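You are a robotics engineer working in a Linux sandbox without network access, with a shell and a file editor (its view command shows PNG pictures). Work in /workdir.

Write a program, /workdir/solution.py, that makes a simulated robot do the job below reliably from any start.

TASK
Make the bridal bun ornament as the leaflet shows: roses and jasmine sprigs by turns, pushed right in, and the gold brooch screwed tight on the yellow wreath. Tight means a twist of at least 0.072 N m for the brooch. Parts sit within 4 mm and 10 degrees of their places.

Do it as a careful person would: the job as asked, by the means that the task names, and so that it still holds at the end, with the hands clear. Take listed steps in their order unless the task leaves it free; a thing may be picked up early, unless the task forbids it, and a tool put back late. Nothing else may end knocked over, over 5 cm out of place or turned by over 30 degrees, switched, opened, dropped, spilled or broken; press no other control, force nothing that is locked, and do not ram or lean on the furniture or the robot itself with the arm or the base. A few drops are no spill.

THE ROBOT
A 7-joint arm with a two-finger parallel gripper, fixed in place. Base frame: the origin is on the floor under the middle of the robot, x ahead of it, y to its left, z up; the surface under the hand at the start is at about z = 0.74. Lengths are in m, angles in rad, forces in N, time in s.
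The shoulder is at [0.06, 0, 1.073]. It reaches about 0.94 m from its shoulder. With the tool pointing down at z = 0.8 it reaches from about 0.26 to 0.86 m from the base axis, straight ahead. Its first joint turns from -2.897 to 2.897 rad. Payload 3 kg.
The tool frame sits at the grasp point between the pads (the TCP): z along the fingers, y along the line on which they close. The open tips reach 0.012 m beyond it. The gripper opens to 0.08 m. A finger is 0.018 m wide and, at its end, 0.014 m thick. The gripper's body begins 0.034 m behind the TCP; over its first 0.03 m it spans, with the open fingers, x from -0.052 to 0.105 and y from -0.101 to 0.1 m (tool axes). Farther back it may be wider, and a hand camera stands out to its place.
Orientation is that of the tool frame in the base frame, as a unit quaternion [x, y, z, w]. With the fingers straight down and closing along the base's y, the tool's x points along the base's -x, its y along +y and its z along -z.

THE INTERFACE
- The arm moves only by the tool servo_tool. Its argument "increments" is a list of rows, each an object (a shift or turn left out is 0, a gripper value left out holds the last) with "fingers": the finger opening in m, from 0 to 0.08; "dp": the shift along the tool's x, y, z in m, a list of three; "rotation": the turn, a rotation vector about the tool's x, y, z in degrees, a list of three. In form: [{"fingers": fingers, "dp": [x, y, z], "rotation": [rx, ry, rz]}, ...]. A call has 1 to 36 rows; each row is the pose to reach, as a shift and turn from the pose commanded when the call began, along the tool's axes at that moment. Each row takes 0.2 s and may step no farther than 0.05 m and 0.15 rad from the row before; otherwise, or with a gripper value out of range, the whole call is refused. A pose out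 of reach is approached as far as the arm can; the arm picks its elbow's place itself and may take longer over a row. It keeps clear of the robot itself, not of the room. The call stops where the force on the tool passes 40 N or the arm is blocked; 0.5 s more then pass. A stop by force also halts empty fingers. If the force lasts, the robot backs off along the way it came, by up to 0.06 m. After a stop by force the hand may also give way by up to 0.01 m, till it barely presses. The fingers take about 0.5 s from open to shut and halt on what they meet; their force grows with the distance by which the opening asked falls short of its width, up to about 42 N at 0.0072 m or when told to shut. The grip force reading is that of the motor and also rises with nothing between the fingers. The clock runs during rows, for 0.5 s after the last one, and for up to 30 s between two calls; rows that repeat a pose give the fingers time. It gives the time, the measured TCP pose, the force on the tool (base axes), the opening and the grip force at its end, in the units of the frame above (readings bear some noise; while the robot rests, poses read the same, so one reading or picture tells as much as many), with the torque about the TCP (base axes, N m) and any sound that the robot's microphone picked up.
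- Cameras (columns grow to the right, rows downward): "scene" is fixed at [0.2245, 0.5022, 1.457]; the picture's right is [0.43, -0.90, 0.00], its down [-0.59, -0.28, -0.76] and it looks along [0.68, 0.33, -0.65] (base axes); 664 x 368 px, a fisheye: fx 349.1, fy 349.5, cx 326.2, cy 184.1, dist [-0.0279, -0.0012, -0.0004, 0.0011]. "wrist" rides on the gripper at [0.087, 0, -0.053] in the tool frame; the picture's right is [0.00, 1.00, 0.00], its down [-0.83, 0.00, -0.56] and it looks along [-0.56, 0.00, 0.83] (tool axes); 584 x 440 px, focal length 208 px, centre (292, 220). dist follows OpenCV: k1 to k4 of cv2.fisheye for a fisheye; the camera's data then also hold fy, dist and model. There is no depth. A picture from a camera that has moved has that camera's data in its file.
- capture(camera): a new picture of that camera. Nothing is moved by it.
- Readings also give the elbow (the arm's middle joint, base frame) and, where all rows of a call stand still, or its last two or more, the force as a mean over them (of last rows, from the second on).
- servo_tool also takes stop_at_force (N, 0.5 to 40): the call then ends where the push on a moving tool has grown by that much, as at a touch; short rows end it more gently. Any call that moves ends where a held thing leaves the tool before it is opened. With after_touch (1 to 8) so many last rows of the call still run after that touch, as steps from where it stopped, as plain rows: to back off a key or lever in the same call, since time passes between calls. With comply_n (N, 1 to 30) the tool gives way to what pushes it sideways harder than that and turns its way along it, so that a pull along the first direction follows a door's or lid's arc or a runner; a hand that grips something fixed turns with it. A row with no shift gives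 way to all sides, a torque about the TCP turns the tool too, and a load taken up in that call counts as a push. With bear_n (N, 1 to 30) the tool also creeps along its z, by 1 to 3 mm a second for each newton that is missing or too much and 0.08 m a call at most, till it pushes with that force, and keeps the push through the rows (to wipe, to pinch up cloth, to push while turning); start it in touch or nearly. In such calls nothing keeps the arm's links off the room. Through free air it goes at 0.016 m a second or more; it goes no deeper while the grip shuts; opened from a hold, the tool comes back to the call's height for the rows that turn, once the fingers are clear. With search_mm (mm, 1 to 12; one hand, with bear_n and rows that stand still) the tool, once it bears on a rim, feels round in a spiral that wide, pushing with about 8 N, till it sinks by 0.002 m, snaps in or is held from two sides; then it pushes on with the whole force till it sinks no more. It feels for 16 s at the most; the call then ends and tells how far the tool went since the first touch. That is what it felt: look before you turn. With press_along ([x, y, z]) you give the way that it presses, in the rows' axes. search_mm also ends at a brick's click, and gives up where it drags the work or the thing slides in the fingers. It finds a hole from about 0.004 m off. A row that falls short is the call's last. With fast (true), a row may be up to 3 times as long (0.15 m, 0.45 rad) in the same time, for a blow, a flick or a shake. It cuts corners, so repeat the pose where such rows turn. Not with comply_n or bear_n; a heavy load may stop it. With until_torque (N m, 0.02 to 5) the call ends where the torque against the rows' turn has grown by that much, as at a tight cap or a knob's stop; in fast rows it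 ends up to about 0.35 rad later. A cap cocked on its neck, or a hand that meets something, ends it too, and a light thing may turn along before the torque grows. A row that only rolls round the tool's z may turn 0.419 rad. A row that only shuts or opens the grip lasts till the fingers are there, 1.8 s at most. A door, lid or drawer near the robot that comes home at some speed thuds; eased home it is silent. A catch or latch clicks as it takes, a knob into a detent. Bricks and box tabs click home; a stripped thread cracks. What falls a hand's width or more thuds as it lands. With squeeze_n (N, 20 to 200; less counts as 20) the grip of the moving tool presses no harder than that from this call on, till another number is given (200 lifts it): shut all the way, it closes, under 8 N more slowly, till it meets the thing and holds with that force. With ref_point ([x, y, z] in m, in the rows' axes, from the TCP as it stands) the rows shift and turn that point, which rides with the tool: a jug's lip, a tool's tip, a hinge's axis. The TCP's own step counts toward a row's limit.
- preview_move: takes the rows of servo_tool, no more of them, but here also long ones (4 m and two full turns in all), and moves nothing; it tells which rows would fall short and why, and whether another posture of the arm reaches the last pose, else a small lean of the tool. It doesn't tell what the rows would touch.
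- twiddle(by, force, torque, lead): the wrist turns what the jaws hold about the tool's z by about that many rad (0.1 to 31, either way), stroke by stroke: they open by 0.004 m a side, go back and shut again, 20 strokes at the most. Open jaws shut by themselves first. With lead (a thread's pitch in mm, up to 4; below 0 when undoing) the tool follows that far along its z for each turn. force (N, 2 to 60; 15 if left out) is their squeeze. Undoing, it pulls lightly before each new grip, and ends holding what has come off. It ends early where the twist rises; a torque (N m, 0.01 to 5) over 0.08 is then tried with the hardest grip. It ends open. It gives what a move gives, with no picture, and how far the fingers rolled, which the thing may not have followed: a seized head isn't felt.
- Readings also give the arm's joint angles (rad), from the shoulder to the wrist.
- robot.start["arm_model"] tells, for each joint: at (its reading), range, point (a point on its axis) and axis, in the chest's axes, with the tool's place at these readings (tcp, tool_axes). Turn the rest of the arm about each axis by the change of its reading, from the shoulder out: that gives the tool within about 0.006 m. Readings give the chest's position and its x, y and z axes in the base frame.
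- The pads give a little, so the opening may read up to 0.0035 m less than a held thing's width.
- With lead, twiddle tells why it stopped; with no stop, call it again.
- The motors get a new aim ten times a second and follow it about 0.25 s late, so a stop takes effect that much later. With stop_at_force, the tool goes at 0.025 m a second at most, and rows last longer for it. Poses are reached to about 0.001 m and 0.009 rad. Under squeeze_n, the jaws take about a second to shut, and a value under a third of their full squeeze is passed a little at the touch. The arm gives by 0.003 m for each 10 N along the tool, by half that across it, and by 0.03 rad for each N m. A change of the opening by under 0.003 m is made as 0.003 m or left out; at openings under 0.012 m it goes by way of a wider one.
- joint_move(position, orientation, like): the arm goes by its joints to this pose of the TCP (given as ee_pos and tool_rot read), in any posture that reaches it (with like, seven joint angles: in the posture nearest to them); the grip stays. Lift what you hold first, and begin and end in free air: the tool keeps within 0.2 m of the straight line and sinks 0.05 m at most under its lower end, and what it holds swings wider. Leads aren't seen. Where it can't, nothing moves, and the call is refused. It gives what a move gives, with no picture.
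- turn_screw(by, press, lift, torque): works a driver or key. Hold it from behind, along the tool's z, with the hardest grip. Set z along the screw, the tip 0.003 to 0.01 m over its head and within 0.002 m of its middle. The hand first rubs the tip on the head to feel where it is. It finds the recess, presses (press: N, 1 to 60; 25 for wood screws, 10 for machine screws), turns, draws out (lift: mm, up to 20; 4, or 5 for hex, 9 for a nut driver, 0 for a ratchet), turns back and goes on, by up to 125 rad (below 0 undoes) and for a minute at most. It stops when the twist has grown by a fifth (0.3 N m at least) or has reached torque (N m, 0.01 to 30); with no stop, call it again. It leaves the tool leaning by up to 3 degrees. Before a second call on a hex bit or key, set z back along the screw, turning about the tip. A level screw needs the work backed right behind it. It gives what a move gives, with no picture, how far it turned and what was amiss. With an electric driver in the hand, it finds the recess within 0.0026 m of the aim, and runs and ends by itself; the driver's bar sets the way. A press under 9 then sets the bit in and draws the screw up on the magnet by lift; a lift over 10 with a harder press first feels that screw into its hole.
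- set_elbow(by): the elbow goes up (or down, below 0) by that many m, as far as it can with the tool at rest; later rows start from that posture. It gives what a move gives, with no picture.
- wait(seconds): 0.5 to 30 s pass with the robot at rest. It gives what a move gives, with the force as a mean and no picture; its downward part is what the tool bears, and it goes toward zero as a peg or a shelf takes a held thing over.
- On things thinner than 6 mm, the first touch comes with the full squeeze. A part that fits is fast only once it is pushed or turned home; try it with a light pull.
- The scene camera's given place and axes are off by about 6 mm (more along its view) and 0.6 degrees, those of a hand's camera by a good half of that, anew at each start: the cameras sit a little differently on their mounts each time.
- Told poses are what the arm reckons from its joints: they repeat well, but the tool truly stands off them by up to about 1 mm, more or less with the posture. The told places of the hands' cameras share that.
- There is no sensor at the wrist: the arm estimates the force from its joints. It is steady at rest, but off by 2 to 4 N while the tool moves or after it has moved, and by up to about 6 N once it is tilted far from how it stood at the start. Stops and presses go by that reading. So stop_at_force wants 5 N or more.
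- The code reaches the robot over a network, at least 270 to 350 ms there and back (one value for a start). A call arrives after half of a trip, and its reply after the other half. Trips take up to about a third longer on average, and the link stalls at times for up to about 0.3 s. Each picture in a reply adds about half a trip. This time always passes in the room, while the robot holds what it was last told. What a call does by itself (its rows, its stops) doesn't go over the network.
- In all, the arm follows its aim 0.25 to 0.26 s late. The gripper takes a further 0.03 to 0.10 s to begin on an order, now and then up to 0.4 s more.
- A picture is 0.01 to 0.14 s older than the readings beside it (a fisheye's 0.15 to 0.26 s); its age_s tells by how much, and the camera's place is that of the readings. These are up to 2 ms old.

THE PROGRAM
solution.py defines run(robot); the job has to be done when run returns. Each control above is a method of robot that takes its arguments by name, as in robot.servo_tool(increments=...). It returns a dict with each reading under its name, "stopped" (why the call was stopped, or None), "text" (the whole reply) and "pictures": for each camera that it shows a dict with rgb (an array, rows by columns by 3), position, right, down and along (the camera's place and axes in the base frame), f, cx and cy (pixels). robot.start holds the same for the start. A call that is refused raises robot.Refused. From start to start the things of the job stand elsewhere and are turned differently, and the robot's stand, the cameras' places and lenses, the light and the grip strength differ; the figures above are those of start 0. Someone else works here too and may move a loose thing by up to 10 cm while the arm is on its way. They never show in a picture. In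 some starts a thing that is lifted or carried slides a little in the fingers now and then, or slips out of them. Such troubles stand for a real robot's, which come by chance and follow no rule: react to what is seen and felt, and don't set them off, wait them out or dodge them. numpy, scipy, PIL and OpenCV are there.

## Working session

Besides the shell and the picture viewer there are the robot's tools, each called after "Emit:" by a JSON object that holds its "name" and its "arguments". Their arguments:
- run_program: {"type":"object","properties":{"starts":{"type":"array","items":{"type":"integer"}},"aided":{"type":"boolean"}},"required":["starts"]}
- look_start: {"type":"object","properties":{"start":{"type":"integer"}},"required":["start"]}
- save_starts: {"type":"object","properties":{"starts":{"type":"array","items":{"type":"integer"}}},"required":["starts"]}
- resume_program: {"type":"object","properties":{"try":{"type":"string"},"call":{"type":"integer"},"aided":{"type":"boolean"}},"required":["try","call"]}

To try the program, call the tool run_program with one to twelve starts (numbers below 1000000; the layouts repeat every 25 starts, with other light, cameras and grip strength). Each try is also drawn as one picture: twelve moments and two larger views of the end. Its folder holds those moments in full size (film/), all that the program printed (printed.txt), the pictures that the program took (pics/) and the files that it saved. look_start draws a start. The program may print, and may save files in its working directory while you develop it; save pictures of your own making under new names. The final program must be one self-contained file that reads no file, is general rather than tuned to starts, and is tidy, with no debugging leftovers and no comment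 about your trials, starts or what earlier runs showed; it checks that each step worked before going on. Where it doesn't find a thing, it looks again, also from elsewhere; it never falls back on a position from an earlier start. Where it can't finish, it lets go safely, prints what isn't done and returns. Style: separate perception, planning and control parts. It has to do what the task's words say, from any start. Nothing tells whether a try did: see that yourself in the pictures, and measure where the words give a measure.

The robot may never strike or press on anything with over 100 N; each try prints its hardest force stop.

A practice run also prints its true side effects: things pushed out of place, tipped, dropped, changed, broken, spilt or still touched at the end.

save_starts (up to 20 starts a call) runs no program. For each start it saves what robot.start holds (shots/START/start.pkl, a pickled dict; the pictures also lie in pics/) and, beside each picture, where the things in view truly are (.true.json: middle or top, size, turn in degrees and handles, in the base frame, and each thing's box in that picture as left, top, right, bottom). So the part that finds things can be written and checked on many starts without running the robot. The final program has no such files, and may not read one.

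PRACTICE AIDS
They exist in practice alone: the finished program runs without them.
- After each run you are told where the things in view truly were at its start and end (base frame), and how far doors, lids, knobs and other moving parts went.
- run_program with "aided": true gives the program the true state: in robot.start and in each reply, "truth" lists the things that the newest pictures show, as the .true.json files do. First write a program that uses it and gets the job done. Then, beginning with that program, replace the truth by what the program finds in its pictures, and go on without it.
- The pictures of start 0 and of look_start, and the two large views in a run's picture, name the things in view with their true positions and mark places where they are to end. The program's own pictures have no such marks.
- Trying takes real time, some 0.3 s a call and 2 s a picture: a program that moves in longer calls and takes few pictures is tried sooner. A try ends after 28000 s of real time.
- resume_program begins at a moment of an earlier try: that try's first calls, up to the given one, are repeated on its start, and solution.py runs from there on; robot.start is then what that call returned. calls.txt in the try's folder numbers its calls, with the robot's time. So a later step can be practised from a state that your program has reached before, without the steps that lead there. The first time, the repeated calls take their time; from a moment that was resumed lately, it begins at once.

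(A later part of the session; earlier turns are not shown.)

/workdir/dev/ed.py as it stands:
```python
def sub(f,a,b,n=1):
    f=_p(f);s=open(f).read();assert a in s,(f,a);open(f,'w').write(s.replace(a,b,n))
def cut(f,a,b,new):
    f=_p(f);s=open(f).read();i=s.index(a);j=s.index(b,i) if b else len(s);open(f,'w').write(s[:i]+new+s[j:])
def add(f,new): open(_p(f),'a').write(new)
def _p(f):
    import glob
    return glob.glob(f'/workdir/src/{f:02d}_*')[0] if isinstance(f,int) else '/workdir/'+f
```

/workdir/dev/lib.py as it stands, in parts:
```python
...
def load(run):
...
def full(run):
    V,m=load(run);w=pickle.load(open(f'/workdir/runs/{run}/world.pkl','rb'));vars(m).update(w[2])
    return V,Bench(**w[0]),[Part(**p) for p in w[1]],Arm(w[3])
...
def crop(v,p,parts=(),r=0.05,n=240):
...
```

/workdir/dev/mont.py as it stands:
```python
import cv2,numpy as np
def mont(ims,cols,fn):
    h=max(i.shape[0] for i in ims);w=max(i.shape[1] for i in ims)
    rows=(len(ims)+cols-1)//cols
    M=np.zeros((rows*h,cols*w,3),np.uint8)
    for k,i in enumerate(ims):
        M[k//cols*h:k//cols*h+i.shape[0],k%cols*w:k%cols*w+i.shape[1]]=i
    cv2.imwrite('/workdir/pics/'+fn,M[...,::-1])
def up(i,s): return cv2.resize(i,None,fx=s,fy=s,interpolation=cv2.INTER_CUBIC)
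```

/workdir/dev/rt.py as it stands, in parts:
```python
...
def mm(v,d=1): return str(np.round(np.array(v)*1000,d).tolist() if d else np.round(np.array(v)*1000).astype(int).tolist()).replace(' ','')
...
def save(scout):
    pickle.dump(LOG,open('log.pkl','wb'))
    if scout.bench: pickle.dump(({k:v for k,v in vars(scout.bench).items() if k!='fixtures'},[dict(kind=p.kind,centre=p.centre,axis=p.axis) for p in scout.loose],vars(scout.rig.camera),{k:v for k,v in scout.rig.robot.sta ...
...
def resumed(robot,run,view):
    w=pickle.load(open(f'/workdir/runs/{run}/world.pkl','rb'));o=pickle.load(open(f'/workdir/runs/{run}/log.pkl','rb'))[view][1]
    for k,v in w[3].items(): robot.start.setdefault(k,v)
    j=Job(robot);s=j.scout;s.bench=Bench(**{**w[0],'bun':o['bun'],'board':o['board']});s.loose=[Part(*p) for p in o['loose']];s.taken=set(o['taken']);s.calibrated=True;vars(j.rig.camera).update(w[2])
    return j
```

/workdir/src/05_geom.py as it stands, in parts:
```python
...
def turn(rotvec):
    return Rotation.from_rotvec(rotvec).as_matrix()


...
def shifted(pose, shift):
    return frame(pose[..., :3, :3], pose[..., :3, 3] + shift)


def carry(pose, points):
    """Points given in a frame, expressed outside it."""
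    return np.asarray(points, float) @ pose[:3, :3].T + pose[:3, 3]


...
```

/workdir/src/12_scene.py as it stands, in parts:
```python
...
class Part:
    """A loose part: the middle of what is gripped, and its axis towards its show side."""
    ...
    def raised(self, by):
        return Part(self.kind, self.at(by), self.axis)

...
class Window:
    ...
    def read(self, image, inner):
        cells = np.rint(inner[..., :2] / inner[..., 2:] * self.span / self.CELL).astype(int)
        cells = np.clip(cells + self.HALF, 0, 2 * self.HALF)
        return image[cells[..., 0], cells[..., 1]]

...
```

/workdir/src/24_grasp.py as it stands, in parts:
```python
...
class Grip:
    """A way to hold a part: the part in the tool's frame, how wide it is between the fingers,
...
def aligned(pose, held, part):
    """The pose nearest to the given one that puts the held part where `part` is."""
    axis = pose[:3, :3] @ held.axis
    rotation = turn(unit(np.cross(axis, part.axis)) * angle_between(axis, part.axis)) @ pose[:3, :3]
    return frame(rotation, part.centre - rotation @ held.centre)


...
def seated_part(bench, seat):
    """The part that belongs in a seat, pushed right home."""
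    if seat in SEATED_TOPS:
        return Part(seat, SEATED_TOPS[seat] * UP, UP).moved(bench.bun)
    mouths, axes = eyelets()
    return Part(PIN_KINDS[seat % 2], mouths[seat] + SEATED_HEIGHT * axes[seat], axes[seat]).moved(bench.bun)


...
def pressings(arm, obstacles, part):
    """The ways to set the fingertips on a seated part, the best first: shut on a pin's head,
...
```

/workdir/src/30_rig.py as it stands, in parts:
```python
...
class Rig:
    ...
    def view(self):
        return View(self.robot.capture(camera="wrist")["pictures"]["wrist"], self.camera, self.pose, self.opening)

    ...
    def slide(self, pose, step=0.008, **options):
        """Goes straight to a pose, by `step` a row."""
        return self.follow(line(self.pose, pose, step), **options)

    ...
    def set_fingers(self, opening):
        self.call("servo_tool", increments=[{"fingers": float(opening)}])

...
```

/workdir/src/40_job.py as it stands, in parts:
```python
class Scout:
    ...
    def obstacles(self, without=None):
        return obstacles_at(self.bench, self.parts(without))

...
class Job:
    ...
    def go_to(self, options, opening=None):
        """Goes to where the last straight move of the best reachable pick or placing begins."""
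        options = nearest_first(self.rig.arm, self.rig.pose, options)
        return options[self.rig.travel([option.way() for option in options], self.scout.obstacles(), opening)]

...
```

```bash
cd /workdir && ls runs | tr '\n' ' '; cat dev/s4.py | head -50; grep -l jasm runs/0[01]*/printed.txt runs/0[01]*/dbg.txt 2>/dev/null | head -20
```

```text
002_start1 004_start0 005_start5 006_start9 007_start11 008_start0 008_start1 008_start2 008_start3 008_start4 008_start5 008_start6 008_start7 009_start0 010_start10 010_start11 010_start12 010_start13 010_start14 010_start15 010_start16 010_start8 010_start9 011_start17 011_start18 011_start19 011_start20 011_start21 011_start22 011_start23 011_start24 012_start4 013_start1 014_start1 015_start1 016_start1 017_start1 018_start1 019_start1 020_start1 021_start1 022_start1 023_start1 024_start1 025_start1 026_start3 027_start0 027_start3 028_start4 029_start4 exec(open('/workdir/dev/rt.py').read())
def calyx_grips(kind):
    out=[]
    for slant in np.radians([70,80,90,100,110,-70,-80,-90,-100,-110]):
        axis=-np.array([np.sin(slant),0,np.cos(slant)])
        out.append(Grip(Part(kind,0.005*UP+0.021*axis,axis),0.026,0.011,abs(abs(slant)-np.pi/2)))
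    return out
def run(robot):
    j=Job(robot);s=j.scout;rig=j.rig
    try:
        s.map_bench();done=[]
        for kind,style,cmds in TESTS:
            best=None
            for p in s.loose:
                if p.kind!=kind or any(norm(p.centre-d)<0.02 for d in done): continue
                mk=lambda p:picks_of(rig.arm,s.obstacles(p),p,calyx_grips(kind) if style=='calyx' else [g for sl in SLANTS for g in pin_grips(kind,sl,0,style=='stem')])
                pk=mk(p)
                if pk and (best is None or pk[0].cost<best.cost): best=pk[0]
            if best is None: print('none',kind,style);continue
            try:
                p=s.inspect(best.part,yaw_and_lean(best.pose[:3,:3])[0]);done.append(p.centre)
                tr=LOG[-1][1]['truth'];t=min([t for t in tr if kind in t['name']],key=lambda t:norm(p.at(-0.016)-t['centre']))
                pick=j.go_to(mk(p)[:10],s.obstacles(),mk(p)[0].grip.opening)
                rig.slide(pick.pose,0.005,fingers=pick.grip.opening,stop_at_force=8)
                out=[]
                for w,o in cmds:
                    rig.set_fingers(w,**o);out.append((w,round(rig.opening*1000,1),rig.reply['grip_force'],bool(rig.reply['stopped'])))
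                rig.view()
                rig.slide(pick.way()[0],0.008);v=rig.view()
                t2=sorted([x for x in v.truth if x['name']==t['name']],key=lambda x:norm(rig.pose[:3,3]-x['centre']));st=rig.reply['stopped'];fs=[]
                for _ in range(5): rig.note(robot.wait(seconds=1.5));fs.append(rig.reply['grip_force'])
                print(t['name'],t['centre'][:2],bool(st),fs,style,gname(pick.grip),out,'lifted w',round(rig.opening*1000,1),rig.reply['grip_force'],'dz',t2 and round(t2[0]['centre'][2]-t['centre'][2],3),t['tilt'],t2 and t2[0]['tilt'],'view',v.n)
                rig.slide(shifted(pick.pose,0.001*UP),0.008)
                rig.set_fingers(pick.grip.opening);rig.slide(pick.way()[0]);rig.view()
            except Setback as e: print(kind,style,e)
    finally: save(s)
TESTS=[('rose','head',[(0.023,{})]),('jasmine','head',[(0.022,{})]),('rose','head',[(0.021,{})]),('jasmine','head',[(0.020,{})]),
('rose','head',[(0.019,{})]),('jasmine','head',[(0.018,{})]),('rose','head',[(0.017,{})]),('jasmine','head',[(0.015,{})]),
('rose','stem',[(0.003,{})]),('jasmine','stem',[(0.0025,{})])]
runs/013_start1/printed.txt
runs/014_start1/printed.txt
runs/012_start4/dbg.txt
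```

```bash
cd /workdir && python - <<'E'
import pickle,glob
for f in sorted(glob.glob('/workdir/runs/*/log.pkl')):
    if '029' in f: continue
    try: L=pickle.load(open(f,'rb'))
    except Exception as e: continue
    seen=set()
    for x in L:
        o=x[1] if isinstance(x,tuple) else x
        for t in (o.get('truth') or []):
            if ('jasm' in t['name'] or 'rose' in t['name']) and 0.805<t['centre'][2]<0.822 and 20<t.get('tilt',0)<30: seen.add((t['name'][:4],round(t['centre'][0],2),round(t['centre'][1],2),t['centre'][2]))
    if seen: print(f.split('/')[3],sorted(seen))
E
```

```text
015_start1 [('rose', 0.36, 0.52, 0.821), ('rose', 0.37, 0.52, 0.81), ('rose', 0.37, 0.52, 0.811), ('rose', 0.37, 0.52, 0.813), ('rose', 0.37, 0.52, 0.818), ('rose', 0.39, 0.47, 0.809), ('rose', 0.39, 0.47, 0.81), ('rose', 0.39, 0.47, 0.815), ('rose', 0.39, 0.47, 0.819), ('rose', 0.41, 0.56, 0.81), ('rose', 0.41, 0.56, 0.814), ('rose', 0.41, 0.56, 0.818), ('rose', 0.46, 0.54, 0.81), ('rose', 0.46, 0.54, 0.815), ('rose', 0.46, 0.54, 0.819)]
```

```bash
cd /workdir && ls start0/pics pics shots/0 2>/dev/null | head -60; python - <<'E'
import pickle
L=pickle.load(open('/workdir/runs/029_start4/log.pkl','rb'))
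for t in L[70][1]['truth']: print(t)
E
```

```text
pics:
a.png
leaf.png
m1.png
m2.png
scenes.png
wrists.png

shots/0:
pics
start.pkl

start0/pics:
000_scene.json
000_scene.png
000_wrist.json
000_wrist.png
{'name': 'rose pin', 'centre': [0.429, 0.51, 0.81], 'size': [0.027, 0.027, 0.052], 'yaw': -28.0, 'tilt': 29, 'foot_top_z': [0.781, 0.84]}
{'name': 'jasmine sprig', 'centre': [0.523, 0.411, 0.765], 'size': [0.027, 0.027, 0.052], 'yaw': 149.0, 'tilt': 90, 'foot_top_z': [0.749, 0.781]}
{'name': 'rose pin', 'centre': [0.404, 0.559, 0.81], 'size': [0.027, 0.027, 0.052], 'yaw': -67.0, 'tilt': 29, 'foot_top_z': [0.779, 0.842]}
{'name': 'jasmine sprig', 'centre': [0.425, 0.694, 0.765], 'size': [0.027, 0.027, 0.052], 'yaw': 156.0, 'tilt': 90, 'foot_top_z': [0.749, 0.781]}
{'name': 'rose pin', 'centre': [0.483, 0.519, 0.81], 'size': [0.027, 0.027, 0.052], 'yaw': 174.0, 'tilt': 29, 'foot_top_z': [0.779, 0.842]}
{'name': 'jasmine sprig', 'centre': [0.364, 0.782, 0.757], 'size': [0.027, 0.027, 0.052], 'yaw': 154.0, 'tilt': 59, 'foot_top_z': [0.73, 0.785]}
{'name': 'rose pin', 'centre': [0.491, 0.573, 0.81], 'size': [0.027, 0.027, 0.052], 'yaw': 145.0, 'tilt': 29, 'foot_top_z': [0.779, 0.842]}
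{'name': 'jasmine sprig', 'centre': [0.544, 0.366, 0.765], 'size': [0.027, 0.027, 0.052], 'yaw': -118.0, 'tilt': 90, 'foot_top_z': [0.749, 0.781]}
{'name': 'rose pin', 'centre': [0.443, 0.597, 0.81], 'size': [0.027, 0.027, 0.052], 'yaw': -167.0, 'tilt': 29, 'foot_top_z': [0.78, 0.84]}
{'name': 'jasmine sprig', 'centre': [0.441, 0.311, 0.766], 'size': [0.027, 0.027, 0.052], 'yaw': 112.0, 'tilt': 180, 'foot_top_z': [0.74, 0.792]}
{'name': 'crown wreath', 'centre': [0.248, 0.739, 0.768], 'size': [0.057, 0.057, 0.012], 'yaw': -45.0, 'tilt': 0, 'foot_top_z': [0.762, 0.773]}
{'name': 'brooch', 'centre': [0.634, 0.354, 0.771], 'size': [0.032, 0.032, 0.019], 'yaw': 135.0, 'tilt': 0, 'foot_top_z': [0.762, 0.781]}
{'name': 'bun pad', 'centre': [0.45, 0.552, 0.793], 'size': [0.136, 0.136, 0.082], 'yaw': -45.0, 'tilt': 0, 'foot_top_z': [0.752, 0.834]}
{'name': 'bun board', 'centre': [0.443, 0.544, 0.759], 'size': [0.64, 0.23, 0.038], 'yaw': -45.0, 'tilt': 0, 'foot_top_z': [0.74, 0.778]}
{'name': 'bun ornament leaflet', 'centre': [0.651, 0.717, 0.873], 'size': [0.42, 0.193, 0.265], 'yaw': -47.0, 'tilt': 0, 'foot_top_z': [0.74, 1.005]}
```

```bash
cd /workdir && cat > dev/v2.py <<'E'
exec(open('/workdir/dev/lib.py').read())
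run=sys.argv[1];V,B,P,arm=full(run);L=pickle.load(open(f'/workdir/runs/{run}/log.pkl','rb'))
ims=[crop(V[k],carry(L[k][1]['bun'],[0,0,.06]),[],r=0.075,n=500) for k in map(int,sys.argv[2:])]
mont(ims,2,'m1.png')
E
python dev/v2.py 029_start4 69 70; ls runs/029_start4 runs/029_start4/film; sed -n 1,3p runs/029_start4/calls.txt
```

```text
runs/029_start4:
calls.txt
dbg.txt
film
film.png
log.pkl
pics
printed.txt
solution.py
world.pkl

runs/029_start4/film:
00_0s.png
01_84s.png
02_148s.png
03_296s.png
04_459s.png
05_714s.png
06_987s.png
07_1226s.png
08_1518s.png
09_2082s.png
10_2564s.png
11_3081s.png
1 0.3 s capture
2 4.0 s servo_tool
3 4.3 s capture
```

View /workdir/pics/m1.png

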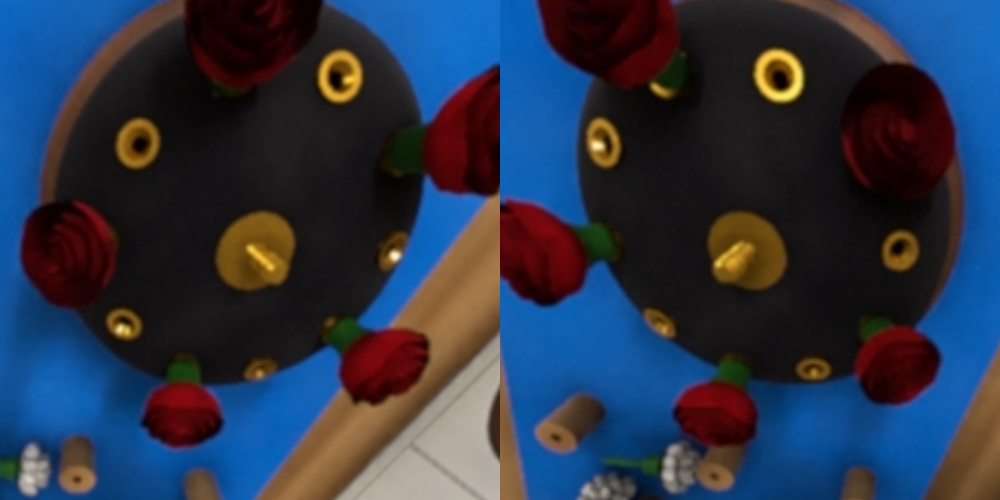

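```bash
cd /workdir && awk '$2>552 && $2<566' runs/029_start4/calls.txt; awk '/^545s v73/,/^574s v77/' runs/029_start4/dbg.txt | grep '^  [0-9]'; cat > dev/s11.py <<'E'
exec(open('/workdir/dev/rt.py').read())
def run(robot):
    j=resumed(robot,'029_start4',74);s=j.scout;rig=j.rig
    o=pickle.load(open('/workdir/runs/029_start4/log.pkl','rb'))[75][1]
    rig.grip=Grip(Part(*o['held']),.027,.0205,.037,0)
    home=seated_part(s.bench,9);p0=rig.pose
    def tr(tag):
        v=rig.view();t=[t for t in v.truth if 'jasm' in t['name'] and t['centre'][2]>.8];b=[t for t in v.truth if 'pad' in t['name']]
        if t:
            d=np.array(t[0]['centre'])-home.at(-.016)
            print(tag,v.n,'h %.1f'%(d@home.axis*1000),'lat',mm([d@ex,d@ey]),t[0]['tilt'],rig.reply['force'],rig.reply['grip_force'],b and b[0]['centre'])
        else: print(tag,v.n,'unseen')
    ey=p0[:3,1];ex=np.cross(ey,home.axis)
    try:
        tr('start')
        for dx,dy in ((0,1.2),(0,-1.2),(1.2,0),(-1.2,0),(0,0)):
            for h in (.027,.019):
                rig.slide(shifted(aligned(p0,rig.held,home.raised(h)),(dx*ex+dy*ey)/1000),.002)
                tr((dx,dy,h))
            rig.slide(shifted(aligned(p0,rig.held,home.raised(.027)),(dx*ex+dy*ey)/1000),.004)
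    finally: save(s)
E
echo "exec(open('/workdir/dev/s11.py').read())" > solution.py
```

```text
237 553.4 s servo_tool
238 557.9 s servo_tool
239 558.3 s capture
240 560.8 s servo_tool
241 561.2 s capture
242 563.8 s servo_tool
243 564.2 s capture
  550.0 take w37.0/0.0 F[-3,-1,-1] err [0.6,-0.0,-0.3] 0.2    
  551.3 take w20.7/2.1 F[-2,-2,-1]     
  553.4 take w20.7/2.4 F[-2,-2,-2] err [-0.3,0.4,-0.2] 0.4    
  557.9 bring_home w20.7/2.4 F[-3,-1,1] err [-0.2,-0.7,-1.1] 0.3    
  560.8 bring_home w20.7/2.3 F[-2,-3,0] err [0.1,-0.6,0.5] 0.4    
  563.8 bring_home w20.7/2.0 F[-2,-4,5] err [0.2,0.2,1.0] 0.2    
  566.8 bring_home w20.7/2.0 F[-2,-3,2] err [-0.2,0.3,-1.2] 0.2    
  573.5 lay_down w20.7/2.3 F[-1,-1,-3] err [0.6,1.2,1.1] 0.5    
```

Emit:
{"name": "resume_program", "arguments": {"try": "029_start4", "call": 238, "aided": true}}

```text
start 4: the program ran to its end; ended at 588 s after 27 calls; force stops 0; side effects: juda jasmine3 is still touched; picture: runs/030_start4/film.png
truly, at the start (base frame, m): rose pin middle [0.579, 0.29, 0.765], turned -174.0 degrees; jasmine sprig middle [0.523, 0.411, 0.765], turned 149.0 degrees; rose pin middle [0.359, 0.483, 0.765], turned -105.0 degrees; jasmine sprig middle [0.425, 0.694, 0.765], turned 156.0 degrees; rose pin middle [0.155, 0.803, 0.764], turned 176.0 degrees; jasmine sprig middle [0.364, 0.782, 0.757], turned 154.0 degrees; rose pin middle [0.688, 0.386, 0.765], turned -138.0 degrees; jasmine sprig middle [0.544, 0.366, 0.765], turned -118.0 degrees; rose pin middle [0.419, 0.347, 0.749], turned 2.0 degrees; jasmine sprig middle [0.441, 0.311, 0.766], turned 112.0 degrees; crown wreath middle [0.248, 0.739, 0.768], turned -45.0 degrees; brooch middle [0.634, 0.354, 0.771], turned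 135.0 degrees; bun pad middle [0.45, 0.552, 0.793], turned -45.0 degrees; bun board middle [0.443, 0.544, 0.759], turned -45.0 degrees
truly, at the end (base frame, m): rose pin middle [0.429, 0.508, 0.81], turned -28.0 degrees; jasmine sprig middle [0.523, 0.411, 0.765], turned 149.0 degrees; rose pin middle [0.404, 0.557, 0.81], turned -67.0 degrees; jasmine sprig middle [0.425, 0.694, 0.765], turned 156.0 degrees; rose pin middle [0.483, 0.517, 0.81], turned 176.0 degrees; jasmine sprig middle [0.458, 0.496, 0.833], turned 116.0 degrees; rose pin middle [0.491, 0.571, 0.81], turned 145.0 degrees; jasmine sprig middle [0.544, 0.366, 0.765], turned -118.0 degrees; rose pin middle [0.443, 0.595, 0.81], turned -167.0 degrees; jasmine sprig middle [0.441, 0.311, 0.766], turned 112.0 degrees; crown wreath middle [0.248, 0.739, 0.768], turned -45.0 degrees; bun pad middle [0.45, 0.549, 0.793], turned -45.0 degrees; bun board middle [0.443, 0.544, 0.759], turned -45.0 degrees; bun ornament leaflet middle [0.651, 0.717, 0.873], turned -47.0 degrees
start 0 h 38.7 lat [1.1,0.4] 26 [-2.7, -1.3, 0.7] 2.2 [0.45, 0.552, 0.793]
(0, 1.2, 0.027) 1 h 26.6 lat [0.7,2.9] 24 [-1.2, -3.1, 1.9] 2.5 [0.45, 0.552, 0.793]
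(0, 1.2, 0.019) 2 h 21.7 lat [0.2,2.0] 24 [-1.7, -3.5, 4.6] 2.4 [0.45, 0.552, 0.793]
(0, -1.2, 0.027) 3 h 23.1 lat [0.0,0.2] 24 [-2.6, -3.4, 0.8] 2.2 [0.45, 0.55, 0.793]
(0, -1.2, 0.019) 4 h 20.9 lat [-0.1,0.2] 22 [-2.3, -3.7, 1.6] 2.5 [0.45, 0.55, 0.793]
(1.2, 0, 0.027) 5 h 21.6 lat [1.2,1.8] 24 [-2.1, 0.0, 1.5] 1.9 [0.45, 0.55, 0.793]
(1.2, 0, 0.019) 6 h 21.2 lat [1.0,0.9] 23 [-1.9, -5.1, 3.0] 2.4 [0.45, 0.55, 0.793]
(-1.2, 0, 0.027) 7 h 22.6 lat [0.2,1.5] 23 [-2.4, -2.6, -1.1] 2.4 [0.45, 0.55, 0.793]
(-1.2, 0, 0.019) 8 h 21.3 lat [0.0,1.1] 22 [-2.7, -4.3, 4.3] 2.0 [0.45, 0.55, 0.793]
(0, 0, 0.027) 9 h 22.6 lat [0.2,1.5] 23 [-3.3, -1.7, 0.6] 2.4 [0.45, 0.55, 0.793]
(0, 0, 0.019) 10 h 21.6 lat [1.2,1.8] 23 [-1.2, -4.0, 3.7] 3.0 [0.45, 0.55, 0.793]
```

```bash
cd /workdir && python - <<'E'
exec(open('dev/ed.py').read())
cut('dev/s11.py',"        for dx,dy in","    finally","""        def go(h,ax=0,ay=0,step=.002):
            a=turn(np.radians(ax)*ex+np.radians(ay)*ey)@home.axis;tip=home.at(h+PIN_TIP)
            rig.slide(aligned(p0,rig.held,Part('jasmine',tip-PIN_TIP*a,a)),step);tr((h,ax,ay))
        go(.0205)
        for ax,ay in ((5,0),(10,0),(-5,0),(-10,0),(0,6),(0,-6),(0,0)):
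            go(.0195,ax,ay)
        rig.grip=None
        for w in (.0235,.027,.032):
            rig.set_fingers(w);tr(w)
""")
E
grep 'take w2[01]' runs/029_start4/dbg.txt | head -16 | awk '{printf "%s ",$3}'
```

```text
w21.0/2.2 w21.0/1.8 w21.0/2.3 w21.0/2.5 w21.0/2.3 w21.0/2.1 w21.0/3.0 w21.0/2.2 w21.0/3.0 w20.7/1.8 w21.0/2.7 w21.0/2.7 w21.0/2.6 w21.0/2.2 w20.7/2.1 w20.7/2.4 
```

Emit:
{"name": "resume_program", "arguments": {"try": "029_start4", "call": 238, "aided": true}}

```text
start 4: the program ran to its end; ended at 618 s after 28 calls; force stops 0; side effects: none; picture: runs/031_start4/film.png
truly, at the start (base frame, m): rose pin middle [0.579, 0.29, 0.765], turned -174.0 degrees; jasmine sprig middle [0.523, 0.411, 0.765], turned 149.0 degrees; rose pin middle [0.359, 0.483, 0.765], turned -105.0 degrees; jasmine sprig middle [0.425, 0.694, 0.765], turned 156.0 degrees; rose pin middle [0.155, 0.803, 0.764], turned 176.0 degrees; jasmine sprig middle [0.364, 0.782, 0.757], turned 154.0 degrees; rose pin middle [0.688, 0.386, 0.765], turned -138.0 degrees; jasmine sprig middle [0.544, 0.366, 0.765], turned -118.0 degrees; rose pin middle [0.419, 0.347, 0.749], turned 2.0 degrees; jasmine sprig middle [0.441, 0.311, 0.766], turned 112.0 degrees; crown wreath middle [0.248, 0.739, 0.768], turned -45.0 degrees; brooch middle [0.634, 0.354, 0.771], turned 135.0 degrees; bun pad middle [0.45, 0.552, 0.793], turned -45.0 degrees; bun board middle [0.443, 0.544, 0.759], turned -45.0 degrees
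truly, at the end (base frame, m): rose pin middle [0.429, 0.51, 0.81], turned -28.0 degrees; jasmine sprig middle [0.523, 0.411, 0.765], turned 149.0 degrees; rose pin middle [0.404, 0.559, 0.81], turned -67.0 degrees; jasmine sprig middle [0.425, 0.694, 0.765], turned 156.0 degrees; rose pin middle [0.483, 0.519, 0.81], turned 174.0 degrees; jasmine sprig middle [0.457, 0.498, 0.83], turned 116.0 degrees; rose pin middle [0.491, 0.573, 0.81], turned 145.0 degrees; jasmine sprig middle [0.544, 0.366, 0.765], turned -118.0 degrees; rose pin middle [0.443, 0.597, 0.81], turned -167.0 degrees; jasmine sprig middle [0.441, 0.311, 0.766], turned 112.0 degrees; crown wreath middle [0.248, 0.739, 0.768], turned -45.0 degrees; bun pad middle [0.45, 0.551, 0.793], turned -45.0 degrees; bun board middle [0.443, 0.544, 0.759], turned -45.0 degrees; bun ornament leaflet middle [0.651, 0.717, 0.873], turned -47.0 degrees
start 0 h 38.7 lat [1.1,0.4] 26 [-2.7, -1.3, 0.7] 2.2 [0.45, 0.552, 0.793]
(0.0205, 0, 0) 1 h 21.3 lat [0.0,1.1] 24 [-3.8, -2.7, 4.0] 2.2 [0.45, 0.552, 0.793]
(0.0195, 5, 0) 2 h 21.3 lat [0.7,-1.3] 19 [-2.4, -3.7, 1.6] 2.9 [0.45, 0.552, 0.793]
(0.0195, 10, 0) 3 h 20.0 lat [0.2,-4.0] 14 [-2.6, -1.5, 0.8] 2.5 [0.45, 0.552, 0.793]
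(0.0195, -5, 0) 4 h 20.8 lat [0.2,2.4] 29 [-2.0, -3.0, 0.2] 2.3 [0.45, 0.551, 0.793]
(0.0195, -10, 0) 5 h 20.2 lat [0.7,5.9] 36 [-2.6, -2.4, 2.6] 1.6 [0.45, 0.551, 0.793]
(0.0195, 0, 6) 6 h 20.1 lat [4.0,0.9] 25 [-2.8, -2.7, 0.6] 2.4 [0.45, 0.551, 0.793]
(0.0195, 0, -6) 7 h 21.0 lat [-2.1,0.5] 24 [-2.6, -2.9, 2.0] 2.1 [0.45, 0.551, 0.793]
(0.0195, 0, 0) 8 h 21.2 lat [1.0,0.9] 23 [-2.0, -3.3, 0.5] 3.0 [0.45, 0.551, 0.793]
0.0235 9 h 20.8 lat [0.8,0.0] 24 [-1.6, -3.3, -0.3] 2.0 [0.45, 0.551, 0.793]
0.027 10 h 20.8 lat [0.8,0.0] 24 [-1.6, -3.3, -0.4] 0.1 [0.45, 0.551, 0.793]
0.032 11 h 20.8 lat [0.8,0.0] 24 [-1.6, -3.4, -0.3] 0.1 [0.45, 0.551, 0.793]
```

```bash
cd /workdir && python - <<'E'
exec(open('dev/ed.py').read())
cut('dev/s11.py',"        for ax,ay in","    finally","""        rig.grip=None
        rig.set_fingers(.034);rig.slide(shifted(rig.pose,.045*home.axis));tr('back')
        up=home.raised(.021);s.loose=[p for p in s.loose]+[up]
        pl=j.go_to(pressings(rig.arm,s.obstacles(up),home.raised(.021)),0.0);tr('over')
        for h in (.025,.022,.02,.019,.018,.017,.016,.015,.013,.011,.008,.005,.002,0,-.001,-.002,-.003):
            rig.slide(shifted(pl.pose,(h-.021)*home.axis),.002);tr((h,round(float(np.array(rig.reply['force'])@home.axis),1)))
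            if np.array(rig.reply['force'])@home.axis>22: break
        rig.slide(pl.way()[0]);tr('end')
""")
E
```

```text
(no output)
```

Emit:
{"name": "resume_program", "arguments": {"try": "029_start4", "call": 238, "aided": true}}

```text
start 4: the program ran to its end; ended at 605 s after 44 calls; force stops 0; side effects: none; picture: runs/032_start4/film.png
truly, at the start (base frame, m): rose pin middle [0.579, 0.29, 0.765], turned -174.0 degrees; jasmine sprig middle [0.523, 0.411, 0.765], turned 149.0 degrees; rose pin middle [0.359, 0.483, 0.765], turned -105.0 degrees; jasmine sprig middle [0.425, 0.694, 0.765], turned 156.0 degrees; rose pin middle [0.155, 0.803, 0.764], turned 176.0 degrees; jasmine sprig middle [0.364, 0.782, 0.757], turned 154.0 degrees; rose pin middle [0.688, 0.386, 0.765], turned -138.0 degrees; jasmine sprig middle [0.544, 0.366, 0.765], turned -118.0 degrees; rose pin middle [0.419, 0.347, 0.749], turned 2.0 degrees; jasmine sprig middle [0.441, 0.311, 0.766], turned 112.0 degrees; crown wreath middle [0.248, 0.739, 0.768], turned -45.0 degrees; brooch middle [0.634, 0.354, 0.771], turned 135.0 degrees; bun pad middle [0.45, 0.552, 0.793], turned -45.0 degrees; bun board middle [0.443, 0.544, 0.759], turned -45.0 degrees
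truly, at the end (base frame, m): rose pin middle [0.428, 0.511, 0.81], turned -28.0 degrees; jasmine sprig middle [0.523, 0.411, 0.765], turned 149.0 degrees; rose pin middle [0.404, 0.559, 0.81], turned -67.0 degrees; jasmine sprig middle [0.425, 0.694, 0.765], turned 156.0 degrees; rose pin middle [0.482, 0.519, 0.81], turned 174.0 degrees; jasmine sprig middle [0.456, 0.506, 0.81], turned 116.0 degrees; rose pin middle [0.491, 0.573, 0.81], turned 144.0 degrees; jasmine sprig middle [0.544, 0.366, 0.765], turned -118.0 degrees; rose pin middle [0.443, 0.598, 0.81], turned -167.0 degrees; jasmine sprig middle [0.441, 0.311, 0.766], turned 112.0 degrees; crown wreath middle [0.248, 0.739, 0.768], turned -45.0 degrees; bun pad middle [0.45, 0.552, 0.793], turned -45.0 degrees; bun board middle [0.443, 0.545, 0.759], turned -45.0 degrees; bun ornament leaflet middle [0.651, 0.717, 0.873], turned -47.0 degrees
start 0 h 38.7 lat [1.1,0.4] 26 [-2.7, -1.3, 0.7] 2.2 [0.45, 0.552, 0.793]
(0.0205, 0, 0) 1 h 21.3 lat [0.0,1.1] 24 [-3.5, -3.3, 3.7] 2.4 [0.45, 0.552, 0.793]
back 2 h 21.3 lat [0.0,1.1] 24 [-2.3, -2.8, 1.0] 0.1 [0.45, 0.552, 0.793]
over 3 h 21.3 lat [0.0,1.1] 24 [-1.3, -1.4, -0.3] 25.1 [0.45, 0.552, 0.793]
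(0.025, 1.3) 4 h 21.3 lat [0.0,1.1] 24 [-2.0, -2.9, 0.2] 26.2 [0.45, 0.552, 0.793]
(0.022, 0.4) 5 h 21.3 lat [0.0,1.1] 24 [-2.8, -2.7, -0.6] 25.3 [0.45, 0.552, 0.793]
(0.02, 3.1) 6 h 21.3 lat [0.0,1.1] 25 [-2.5, -2.1, 2.6] 25.8 [0.45, 0.552, 0.793]
(0.019, 5.9) 7 h 19.1 lat [-0.1,1.0] 24 [-1.7, -3.9, 4.8] 25.6 [0.45, 0.552, 0.793]
(0.018, 4.7) 8 h 17.7 lat [0.7,0.4] 25 [-2.0, -4.3, 3.3] 25.9 [0.45, 0.552, 0.793]
(0.017, 4.8) 9 h 16.8 lat [0.7,0.9] 25 [-1.2, -4.5, 3.3] 25.9 [0.45, 0.552, 0.793]
(0.016, 4.6) 10 h 15.9 lat [0.7,1.3] 25 [-1.9, -3.6, 3.6] 25.6 [0.45, 0.552, 0.793]
(0.015, 5.8) 11 h 14.5 lat [0.5,0.8] 25 [-0.3, -4.2, 4.5] 25.7 [0.45, 0.552, 0.793]
(0.013, 4.4) 12 h 12.3 lat [0.4,0.8] 26 [-0.9, -4.5, 2.8] 25.6 [0.45, 0.552, 0.793]
(0.011, 6.2) 13 h 11.0 lat [0.2,0.3] 25 [-1.5, -4.6, 4.8] 25.3 [0.45, 0.552, 0.793]
(0.008, 4.6) 14 h 7.9 lat [0.1,0.7] 26 [-1.0, -3.4, 3.6] 25.5 [0.45, 0.552, 0.793]
(0.005, 4.1) 15 h 4.7 lat [-0.1,1.1] 26 [-1.9, -2.6, 3.5] 25.9 [0.45, 0.552, 0.793]
(0.002, 3.9) 16 h 1.1 lat [0.6,0.5] 26 [-2.8, -3.9, 2.7] 25.4 [0.45, 0.552, 0.793]
(0, 5.4) 17 h -0.2 lat [0.4,0.0] 26 [-3.3, -4.6, 4.1] 25.1 [0.45, 0.552, 0.793]
(-0.001, 5.9) 18 h -1.1 lat [0.4,0.5] 26 [-2.5, -3.5, 5.1] 25.7 [0.45, 0.552, 0.793]
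(-0.002, 6.2) 19 h -1.1 lat [0.4,0.5] 27 [-1.8, -4.5, 4.9] 25.9 [0.45, 0.552, 0.793]
(-0.003, 4.7) 20 h -2.0 lat [0.4,0.9] 26 [-2.6, -3.6, 3.7] 25.8 [0.45, 0.552, 0.793]
end 21 h -0.7 lat [0.6,1.4] 28 [-0.9, -2.3, 1.2] 25.4 [0.45, 0.552, 0.793]
```

```bash
cd /workdir && awk '/^148s v19/,/^178s v25/' runs/029_start4/dbg.txt | grep '^  [0-9]' | cut -c1-100;  awk '/^494s v65/,/^522s v71/' runs/029_start4/dbg.txt | grep '^  [0-9]'| cut -c1-100; python - <<'E'
import pickle
L=pickle.load(open('/workdir/runs/015_start1/log.pkl','rb'))
for k,(tag,o) in enumerate(L):
    r=[(t['centre'][2],t['tilt']) for t in o.get('truth') or [] if 'rose' in t['name'] and t['centre'][2]>.8]
    if r: print(k,tag,r,o['last']['grip_width'],o['last']['force'])
E
```

```text
  151.4 bring_home w20.2/2.8 F[-1,-1,0] err [0.1,0.4,-0.7] 0.2    
  154.2 bring_home w20.2/2.0 F[0,0,0] err [-0.1,0.0,0.5] 0.2    
  157.2 bring_home w20.2/2.2 F[0,-1,1] err [0.2,-0.6,-0.1] 0.3    
  158.9 let_go w32.2/0.1 F[0,-1,1]     
  160.8 let_go w32.2/0.0 F[0,-2,-1] err [-0.4,0.1,0.0] 0.0    
  164.8 press w0.0/24.1 F[-3,-1,-1] err [0.0,0.6,0.0] 0.5    
  168.8 press w0.0/24.2 F[-1,-1,-1] err [-0.6,0.9,1.9] 0.2 stopped in row 14: the force on the tool 
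  169.9 press w0.0/24.3 F[-3,-2,0] err [1.4,-1.3,-0.2] 0.0    
  171.4 press w0.0/23.8 F[-4,-1,3] err [-1.8,0.7,1.8] 0.4    
  173.1 press w0.0/24.0 F[-2,-1,-2] err [1.1,-0.2,-1.9] 0.2    
  175.4 check_seats w80.1/0.1 F[-2,-2,-1] err [0.1,-0.5,0.5] 0.2    
  178.0 check_seats w80.1/0.0 F[0,-1,-3] err [-0.5,0.2,-0.7] 0.1    
  496.3 bring_home w21.0/1.9 F[-1,0,-2] err [0.3,0.0,-1.0] 0.3    
  499.2 bring_home w21.0/1.8 F[-2,0,-1] err [-0.5,-0.3,0.0] 0.3    
  501.8 bring_home w21.0/2.1 F[0,0,0] err [0.1,0.4,-0.0] 0.4    
  503.7 let_go w31.9/0.1 F[0,0,0]     
  505.6 let_go w31.9/0.1 F[-3,0,-2] err [-0.3,0.4,0.1] 0.0    
  508.7 press w0.0/25.9 F[-1,-3,-1] err [0.1,-0.5,0.7] 0.4    
  512.7 press w0.0/25.6 F[-3,-1,2] err [-0.6,-0.5,2.2] 0.3 stopped in row 14: the force on the tool 
  513.7 press w0.0/26.0 F[-2,-1,0] err [0.7,1.1,-0.4] 0.1    
  515.4 press w0.0/26.3 F[-1,-4,1] err [-0.6,-1.1,2.7] 0.3 stopped in row 3: the force on the tool c
  516.9 press w0.0/25.9 F[-4,-2,0] err [-0.1,0.7,-0.8] 0.4    
  519.2 check_seats w79.8/0.1 F[-2,-1,0] err [-0.1,0.1,0.3] 0.4    
  521.6 check_seats w79.8/0.0 F[0,-1,-2] err [0.2,0.4,-0.1] 0.4    
13 J [(0.801, 54)] 0.0204 [0.9, -0.9, -0.3]
14 insert [(0.844, 24)] 0.0204 [1.4, -0.5, 2.0]
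15 J [(0.834, 23)] 0.0204 [0.8, -0.1, 1.2]
16 J [(0.827, 25)] 0.0204 [2.1, 0.1, 1.3]
17 J [(0.821, 26)] 0.0204 [1.9, -1.3, 0.8]
18 J [(0.818, 26)] 0.0204 [2.2, -1.3, 0.5]
19 J [(0.813, 27)] 0.0204 [1.8, -1.2, -1.5]
20 J [(0.811, 28)] 0.0204 [0.9, -1.1, -0.7]
21 J [(0.81, 26)] 0.0204 [-1.5, -1.1, 2.9]
22 J [(0.81, 25)] 0.0207 [-0.5, -0.3, 3.2]
23 J [(0.81, 29)] 0.0323 [2.9, -1.0, 2.4]
24 J [(0.81, 29)] 0.0 [3.5, -1.9, 3.9]
25 J [(0.81, 29)] 0.0 [1.9, -1.1, 1.0]
26 close_ups [(0.81, 29)] 0.0799 [1.8, -1.3, -1.3]
27 close_ups [(0.81, 29)] 0.0799 [1.7, -1.0, 0.4]
28 take [(0.81, 29)] 0.0367 [1.6, -1.1, -0.7]
29 J [(0.81, 29)] 0.0201 [1.5, -1.5, -0.2]
30 insert [(0.846, 25), (0.81, 29)] 0.0201 [-2.8, -0.9, 2.7]
31 J [(0.834, 25), (0.81, 29)] 0.0201 [-0.3, 0.2, 1.0]
32 J [(0.827, 25), (0.81, 29)] 0.0201 [-2.9, -1.5, 2.4]
33 J [(0.822, 25), (0.81, 29)] 0.0201 [-0.7, -1.4, 2.0]
34 J [(0.818, 25), (0.81, 29)] 0.0201 [-2.4, -0.4, 2.4]
35 J [(0.814, 25), (0.81, 29)] 0.0201 [-0.7, -0.9, 1.8]
36 J [(0.81, 29), (0.81, 29)] 0.0323 [-1.7, -1.4, 1.8]
37 J [(0.81, 29), (0.81, 29)] 0.0 [2.5, -1.0, 1.8]
38 J [(0.81, 29), (0.81, 29)] 0.0 [0.2, -0.5, 0.4]
39 close_ups [(0.81, 29), (0.81, 29)] 0.0796 [0.2, -1.0, 1.4]
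40 close_ups [(0.81, 29), (0.81, 29)] 0.0796 [3.3, -1.1, 0.0]
41 take [(0.81, 29), (0.81, 29)] 0.0367 [1.7, -1.9, -2.0]
42 J [(0.81, 29), (0.81, 29)] 0.0201 [0.9, -2.5, 0.6]
43 insert [(0.81, 29), (0.81, 29), (0.846, 26)] 0.0201 [0.3, -2.1, 0.8]
44 J [(0.81, 29), (0.81, 29), (0.837, 26)] 0.0201 [0.7, -0.2, 0.0]
45 J [(0.81, 29), (0.81, 29), (0.829, 25)] 0.0201 [1.6, -1.2, 0.3]
46 J [(0.81, 29), (0.81, 29), (0.823, 23)] 0.0201 [-0.6, -0.5, 1.2]
47 J [(0.81, 29), (0.81, 29), (0.819, 23)] 0.0201 [1.7, -0.2, 1.2]
48 J [(0.81, 29), (0.81, 29), (0.815, 24)] 0.0201 [-0.3, -2.6, -0.4]
49 J [(0.81, 29), (0.81, 29), (0.81, 29)] 0.0323 [0.4, -2.0, 1.0]
50 J [(0.81, 29), (0.81, 29), (0.806, 31)] 0.0 [0.8, -1.2, 17.8]
51 J [(0.81, 29), (0.81, 29), (0.809, 29)] 0.0 [0.5, -1.2, 0.1]
52 close_ups [(0.81, 29), (0.81, 29), (0.809, 29)] 0.0799 [3.3, -1.2, 0.8]
53 close_ups [(0.81, 29), (0.81, 29), (0.809, 29)] 0.0799 [-0.6, -2.9, -0.7]
54 take [(0.81, 29), (0.81, 29), (0.809, 29)] 0.0177 [3.4, -3.2, -1.2]
55 J [(0.81, 29), (0.811, 180), (0.81, 29), (0.809, 29)] 0.0031 [0.8, -2.4, 0.2]
56 check_grip [(0.81, 29), (0.816, 100), (0.81, 29), (0.809, 29)] 0.0031 [0.3, -1.8, -0.6]
57 close_ups [(0.81, 29), (0.81, 29), (0.809, 29)] 0.0799 [1.3, -0.3, 0.0]
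58 close_ups [(0.81, 29), (0.81, 29), (0.809, 29)] 0.0799 [3.8, -2.1, -1.9]
59 take [(0.81, 29), (0.81, 29), (0.809, 29)] 0.0371 [1.9, -2.3, 0.3]
60 J [(0.81, 29), (0.806, 72), (0.81, 29), (0.809, 29)] 0.0204 [2.4, -2.9, -0.7]
61 insert [(0.81, 29), (0.848, 24), (0.81, 29), (0.809, 29)] 0.0204 [1.5, -0.5, -0.5]
62 J [(0.81, 29), (0.836, 24), (0.81, 29), (0.809, 29)] 0.0204 [1.3, -0.6, -0.6]
63 J [(0.81, 29), (0.83, 24), (0.81, 29), (0.809, 29)] 0.0204 [-1.3, -1.1, -1.2]
64 J [(0.81, 29), (0.823, 25), (0.81, 29), (0.809, 29)] 0.0204 [0.9, -1.1, -1.2]
65 J [(0.81, 29), (0.819, 23), (0.81, 29), (0.809, 29)] 0.0207 [1.2, -1.3, 0.4]
66 J [(0.81, 29), (0.815, 23), (0.81, 29), (0.809, 29)] 0.0207 [1.2, -0.9, -2.8]
67 J [(0.81, 29), (0.81, 29), (0.81, 29), (0.809, 29)] 0.0316 [0.9, -1.8, -1.3]
68 J [(0.81, 29), (0.808, 30), (0.81, 29), (0.809, 29)] 0.0 [-0.9, -2.7, 8.1]
69 J [(0.81, 29), (0.81, 29), (0.81, 29), (0.809, 29)] 0.0 [1.4, -2.5, -1.5]
70 close_ups [(0.81, 29), (0.81, 29), (0.81, 29), (0.809, 29)] 0.0796 [0.8, -1.0, -1.2]
71 close_ups [(0.81, 29), (0.81, 29), (0.81, 29), (0.809, 29)] 0.0796 [-0.2, 0.6, 0.0]
72 take [(0.81, 29), (0.81, 29), (0.81, 29), (0.809, 29)] 0.0367 [1.5, -0.7, 0.3]
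73 J [(0.81, 29), (0.81, 29), (0.81, 29), (0.809, 29)] 0.0197 [2.9, -1.3, -0.8]
```

```bash
cd /workdir && grep '^  [0-9]' runs/029_start4/dbg.txt | sed -E 's/^ +[0-9.]+ ([a-z_]+) w[^ ]+ F[^ ]+( err [^ ]+ [0-9.]+)?/\1/' | sed -E 's/[0-9]+/N/g' | sort | uniq -c | sort -rn | cut -c1-150; grep '^  [0-9]' runs/029_start4/dbg.txt | grep -v press | awk '{split($3,a,"/"); if (a[2]>4) print}' | head; tail -12 runs/029_start4/dbg.txt | cut -c1-120;  grep 'take w2[01]' runs/029_start4/dbg.txt | awk 'NR%2{split($3,a,"/");printf "%s ",a[2]}'; python - <<'E'
import pickle
L=pickle.load(open('/workdir/runs/029_start4/log.pkl','rb'))
print({k for _,o in L for t in o['truth'] for k in t},{tuple(t['size']) for _,o in L for t in o['truth'] if 'jasm' in t['name']})
E
```

```text
    210 bring_home    
    156 take    
    105 inspect    
     92 lay_down    
     90 take     
     51 let_go     
     51 let_go    
     16 press    
     14 take  stopped in row N: the held thing left the tool; the commanded pose is now the measured one   
     12 check_hold     
     12 bring_home stopped in row N: the force on the tool changed by as much as was asked; the commanded pos   
     10 check_seats    
      9 take stopped in row N: the held thing left the tool; the commanded pose is now the measured one   
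      9 bring_home stopped in row N: the held thing left the tool; the commanded pose is now the measured one   
      8 tour    
      5 raise_elbow     
      4 press stopped in row N: the force on the tool changed by as much as was asked; the commanded po   
      3 press stopped in row N: the force on the tool changed by as much as was asked; the commanded pos   
      2 check_hold    
      2 bring_home stopped in row N: the held thing left the tool; the commanded pose is now the measured on   
      1 __init__     
 glimpse 330 held ok 0.00 0.85 d[0.3,-0.2,0.1] a45d7>a47d7 TRUE err [-1.5,-0.4,-0.1] dtilt -0 (25)
  3072.1 bring_home w20.4/0.8 F[-5,-1,1] err [-0.0,-0.0,-0.1] 0.3    
  view 331 bring_home
 glimpse 331 held ok 0.00 0.76 d[-0.3,-0.2,-0.4] a47d7>a46d7 TRUE err [-0.5,-0.7,0.1] dtilt 1 (24)
  3075.1 bring_home w21.0/2.8 F[-3,-2,0] err [2.9,0.9,4.1] 0.2 stopped in row 6: the force on the tool changed by as muc
  3076.2 bring_home w20.7/2.1 F[-2,-2,3] err [0.9,-0.9,-0.7] 0.1    
  3077.9 bring_home w20.7/2.6 F[-1,-1,4] err [-0.5,0.3,1.0] 0.5    
  view 332 bring_home
 glimpse 332 held NONE 0.00 0.00 d[0.0,0.0,0.0] a47d7>a47d7 TRUE err [7.5,-1.2,6.7] dtilt 0 (25)
3078s v333 SETBACK the jasmine has slid in the fingers
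  3080.8 bring_home w20.4/1.2 F[-3,-3,2] err [0.3,-0.6,-1.2] 0.4    
3081s v333 END real 3831 cpu 551 taken 5 tight False
2.2 2.3 2.3 3.0 3.0 2.7 2.6 2.1 0.5 1.4 2.6 2.0 2.0 1.9 1.6 0.9 1.0 2.0 2.3 2.5 1.8 2.4 1.4 1.3 2.7 0.9 1.7 1.4 0.8 1.0 1.4 1.9 1.5 1.5 2.6 1.0 2.3 2.5 0.9 0.5 1.5 1.6 2.2 1.6 1.1 2.1 2.5 1.2 1.4 2.4 1.7 2.6 1.4 1.4 {'lies_open', 'yaw', 'tilt', 'foot_top_z', 'own_corners', 'size', 'top_z', 'centre', 'corners', 'handles', 'name'} {(0.027, 0.027, 0.052)}
```

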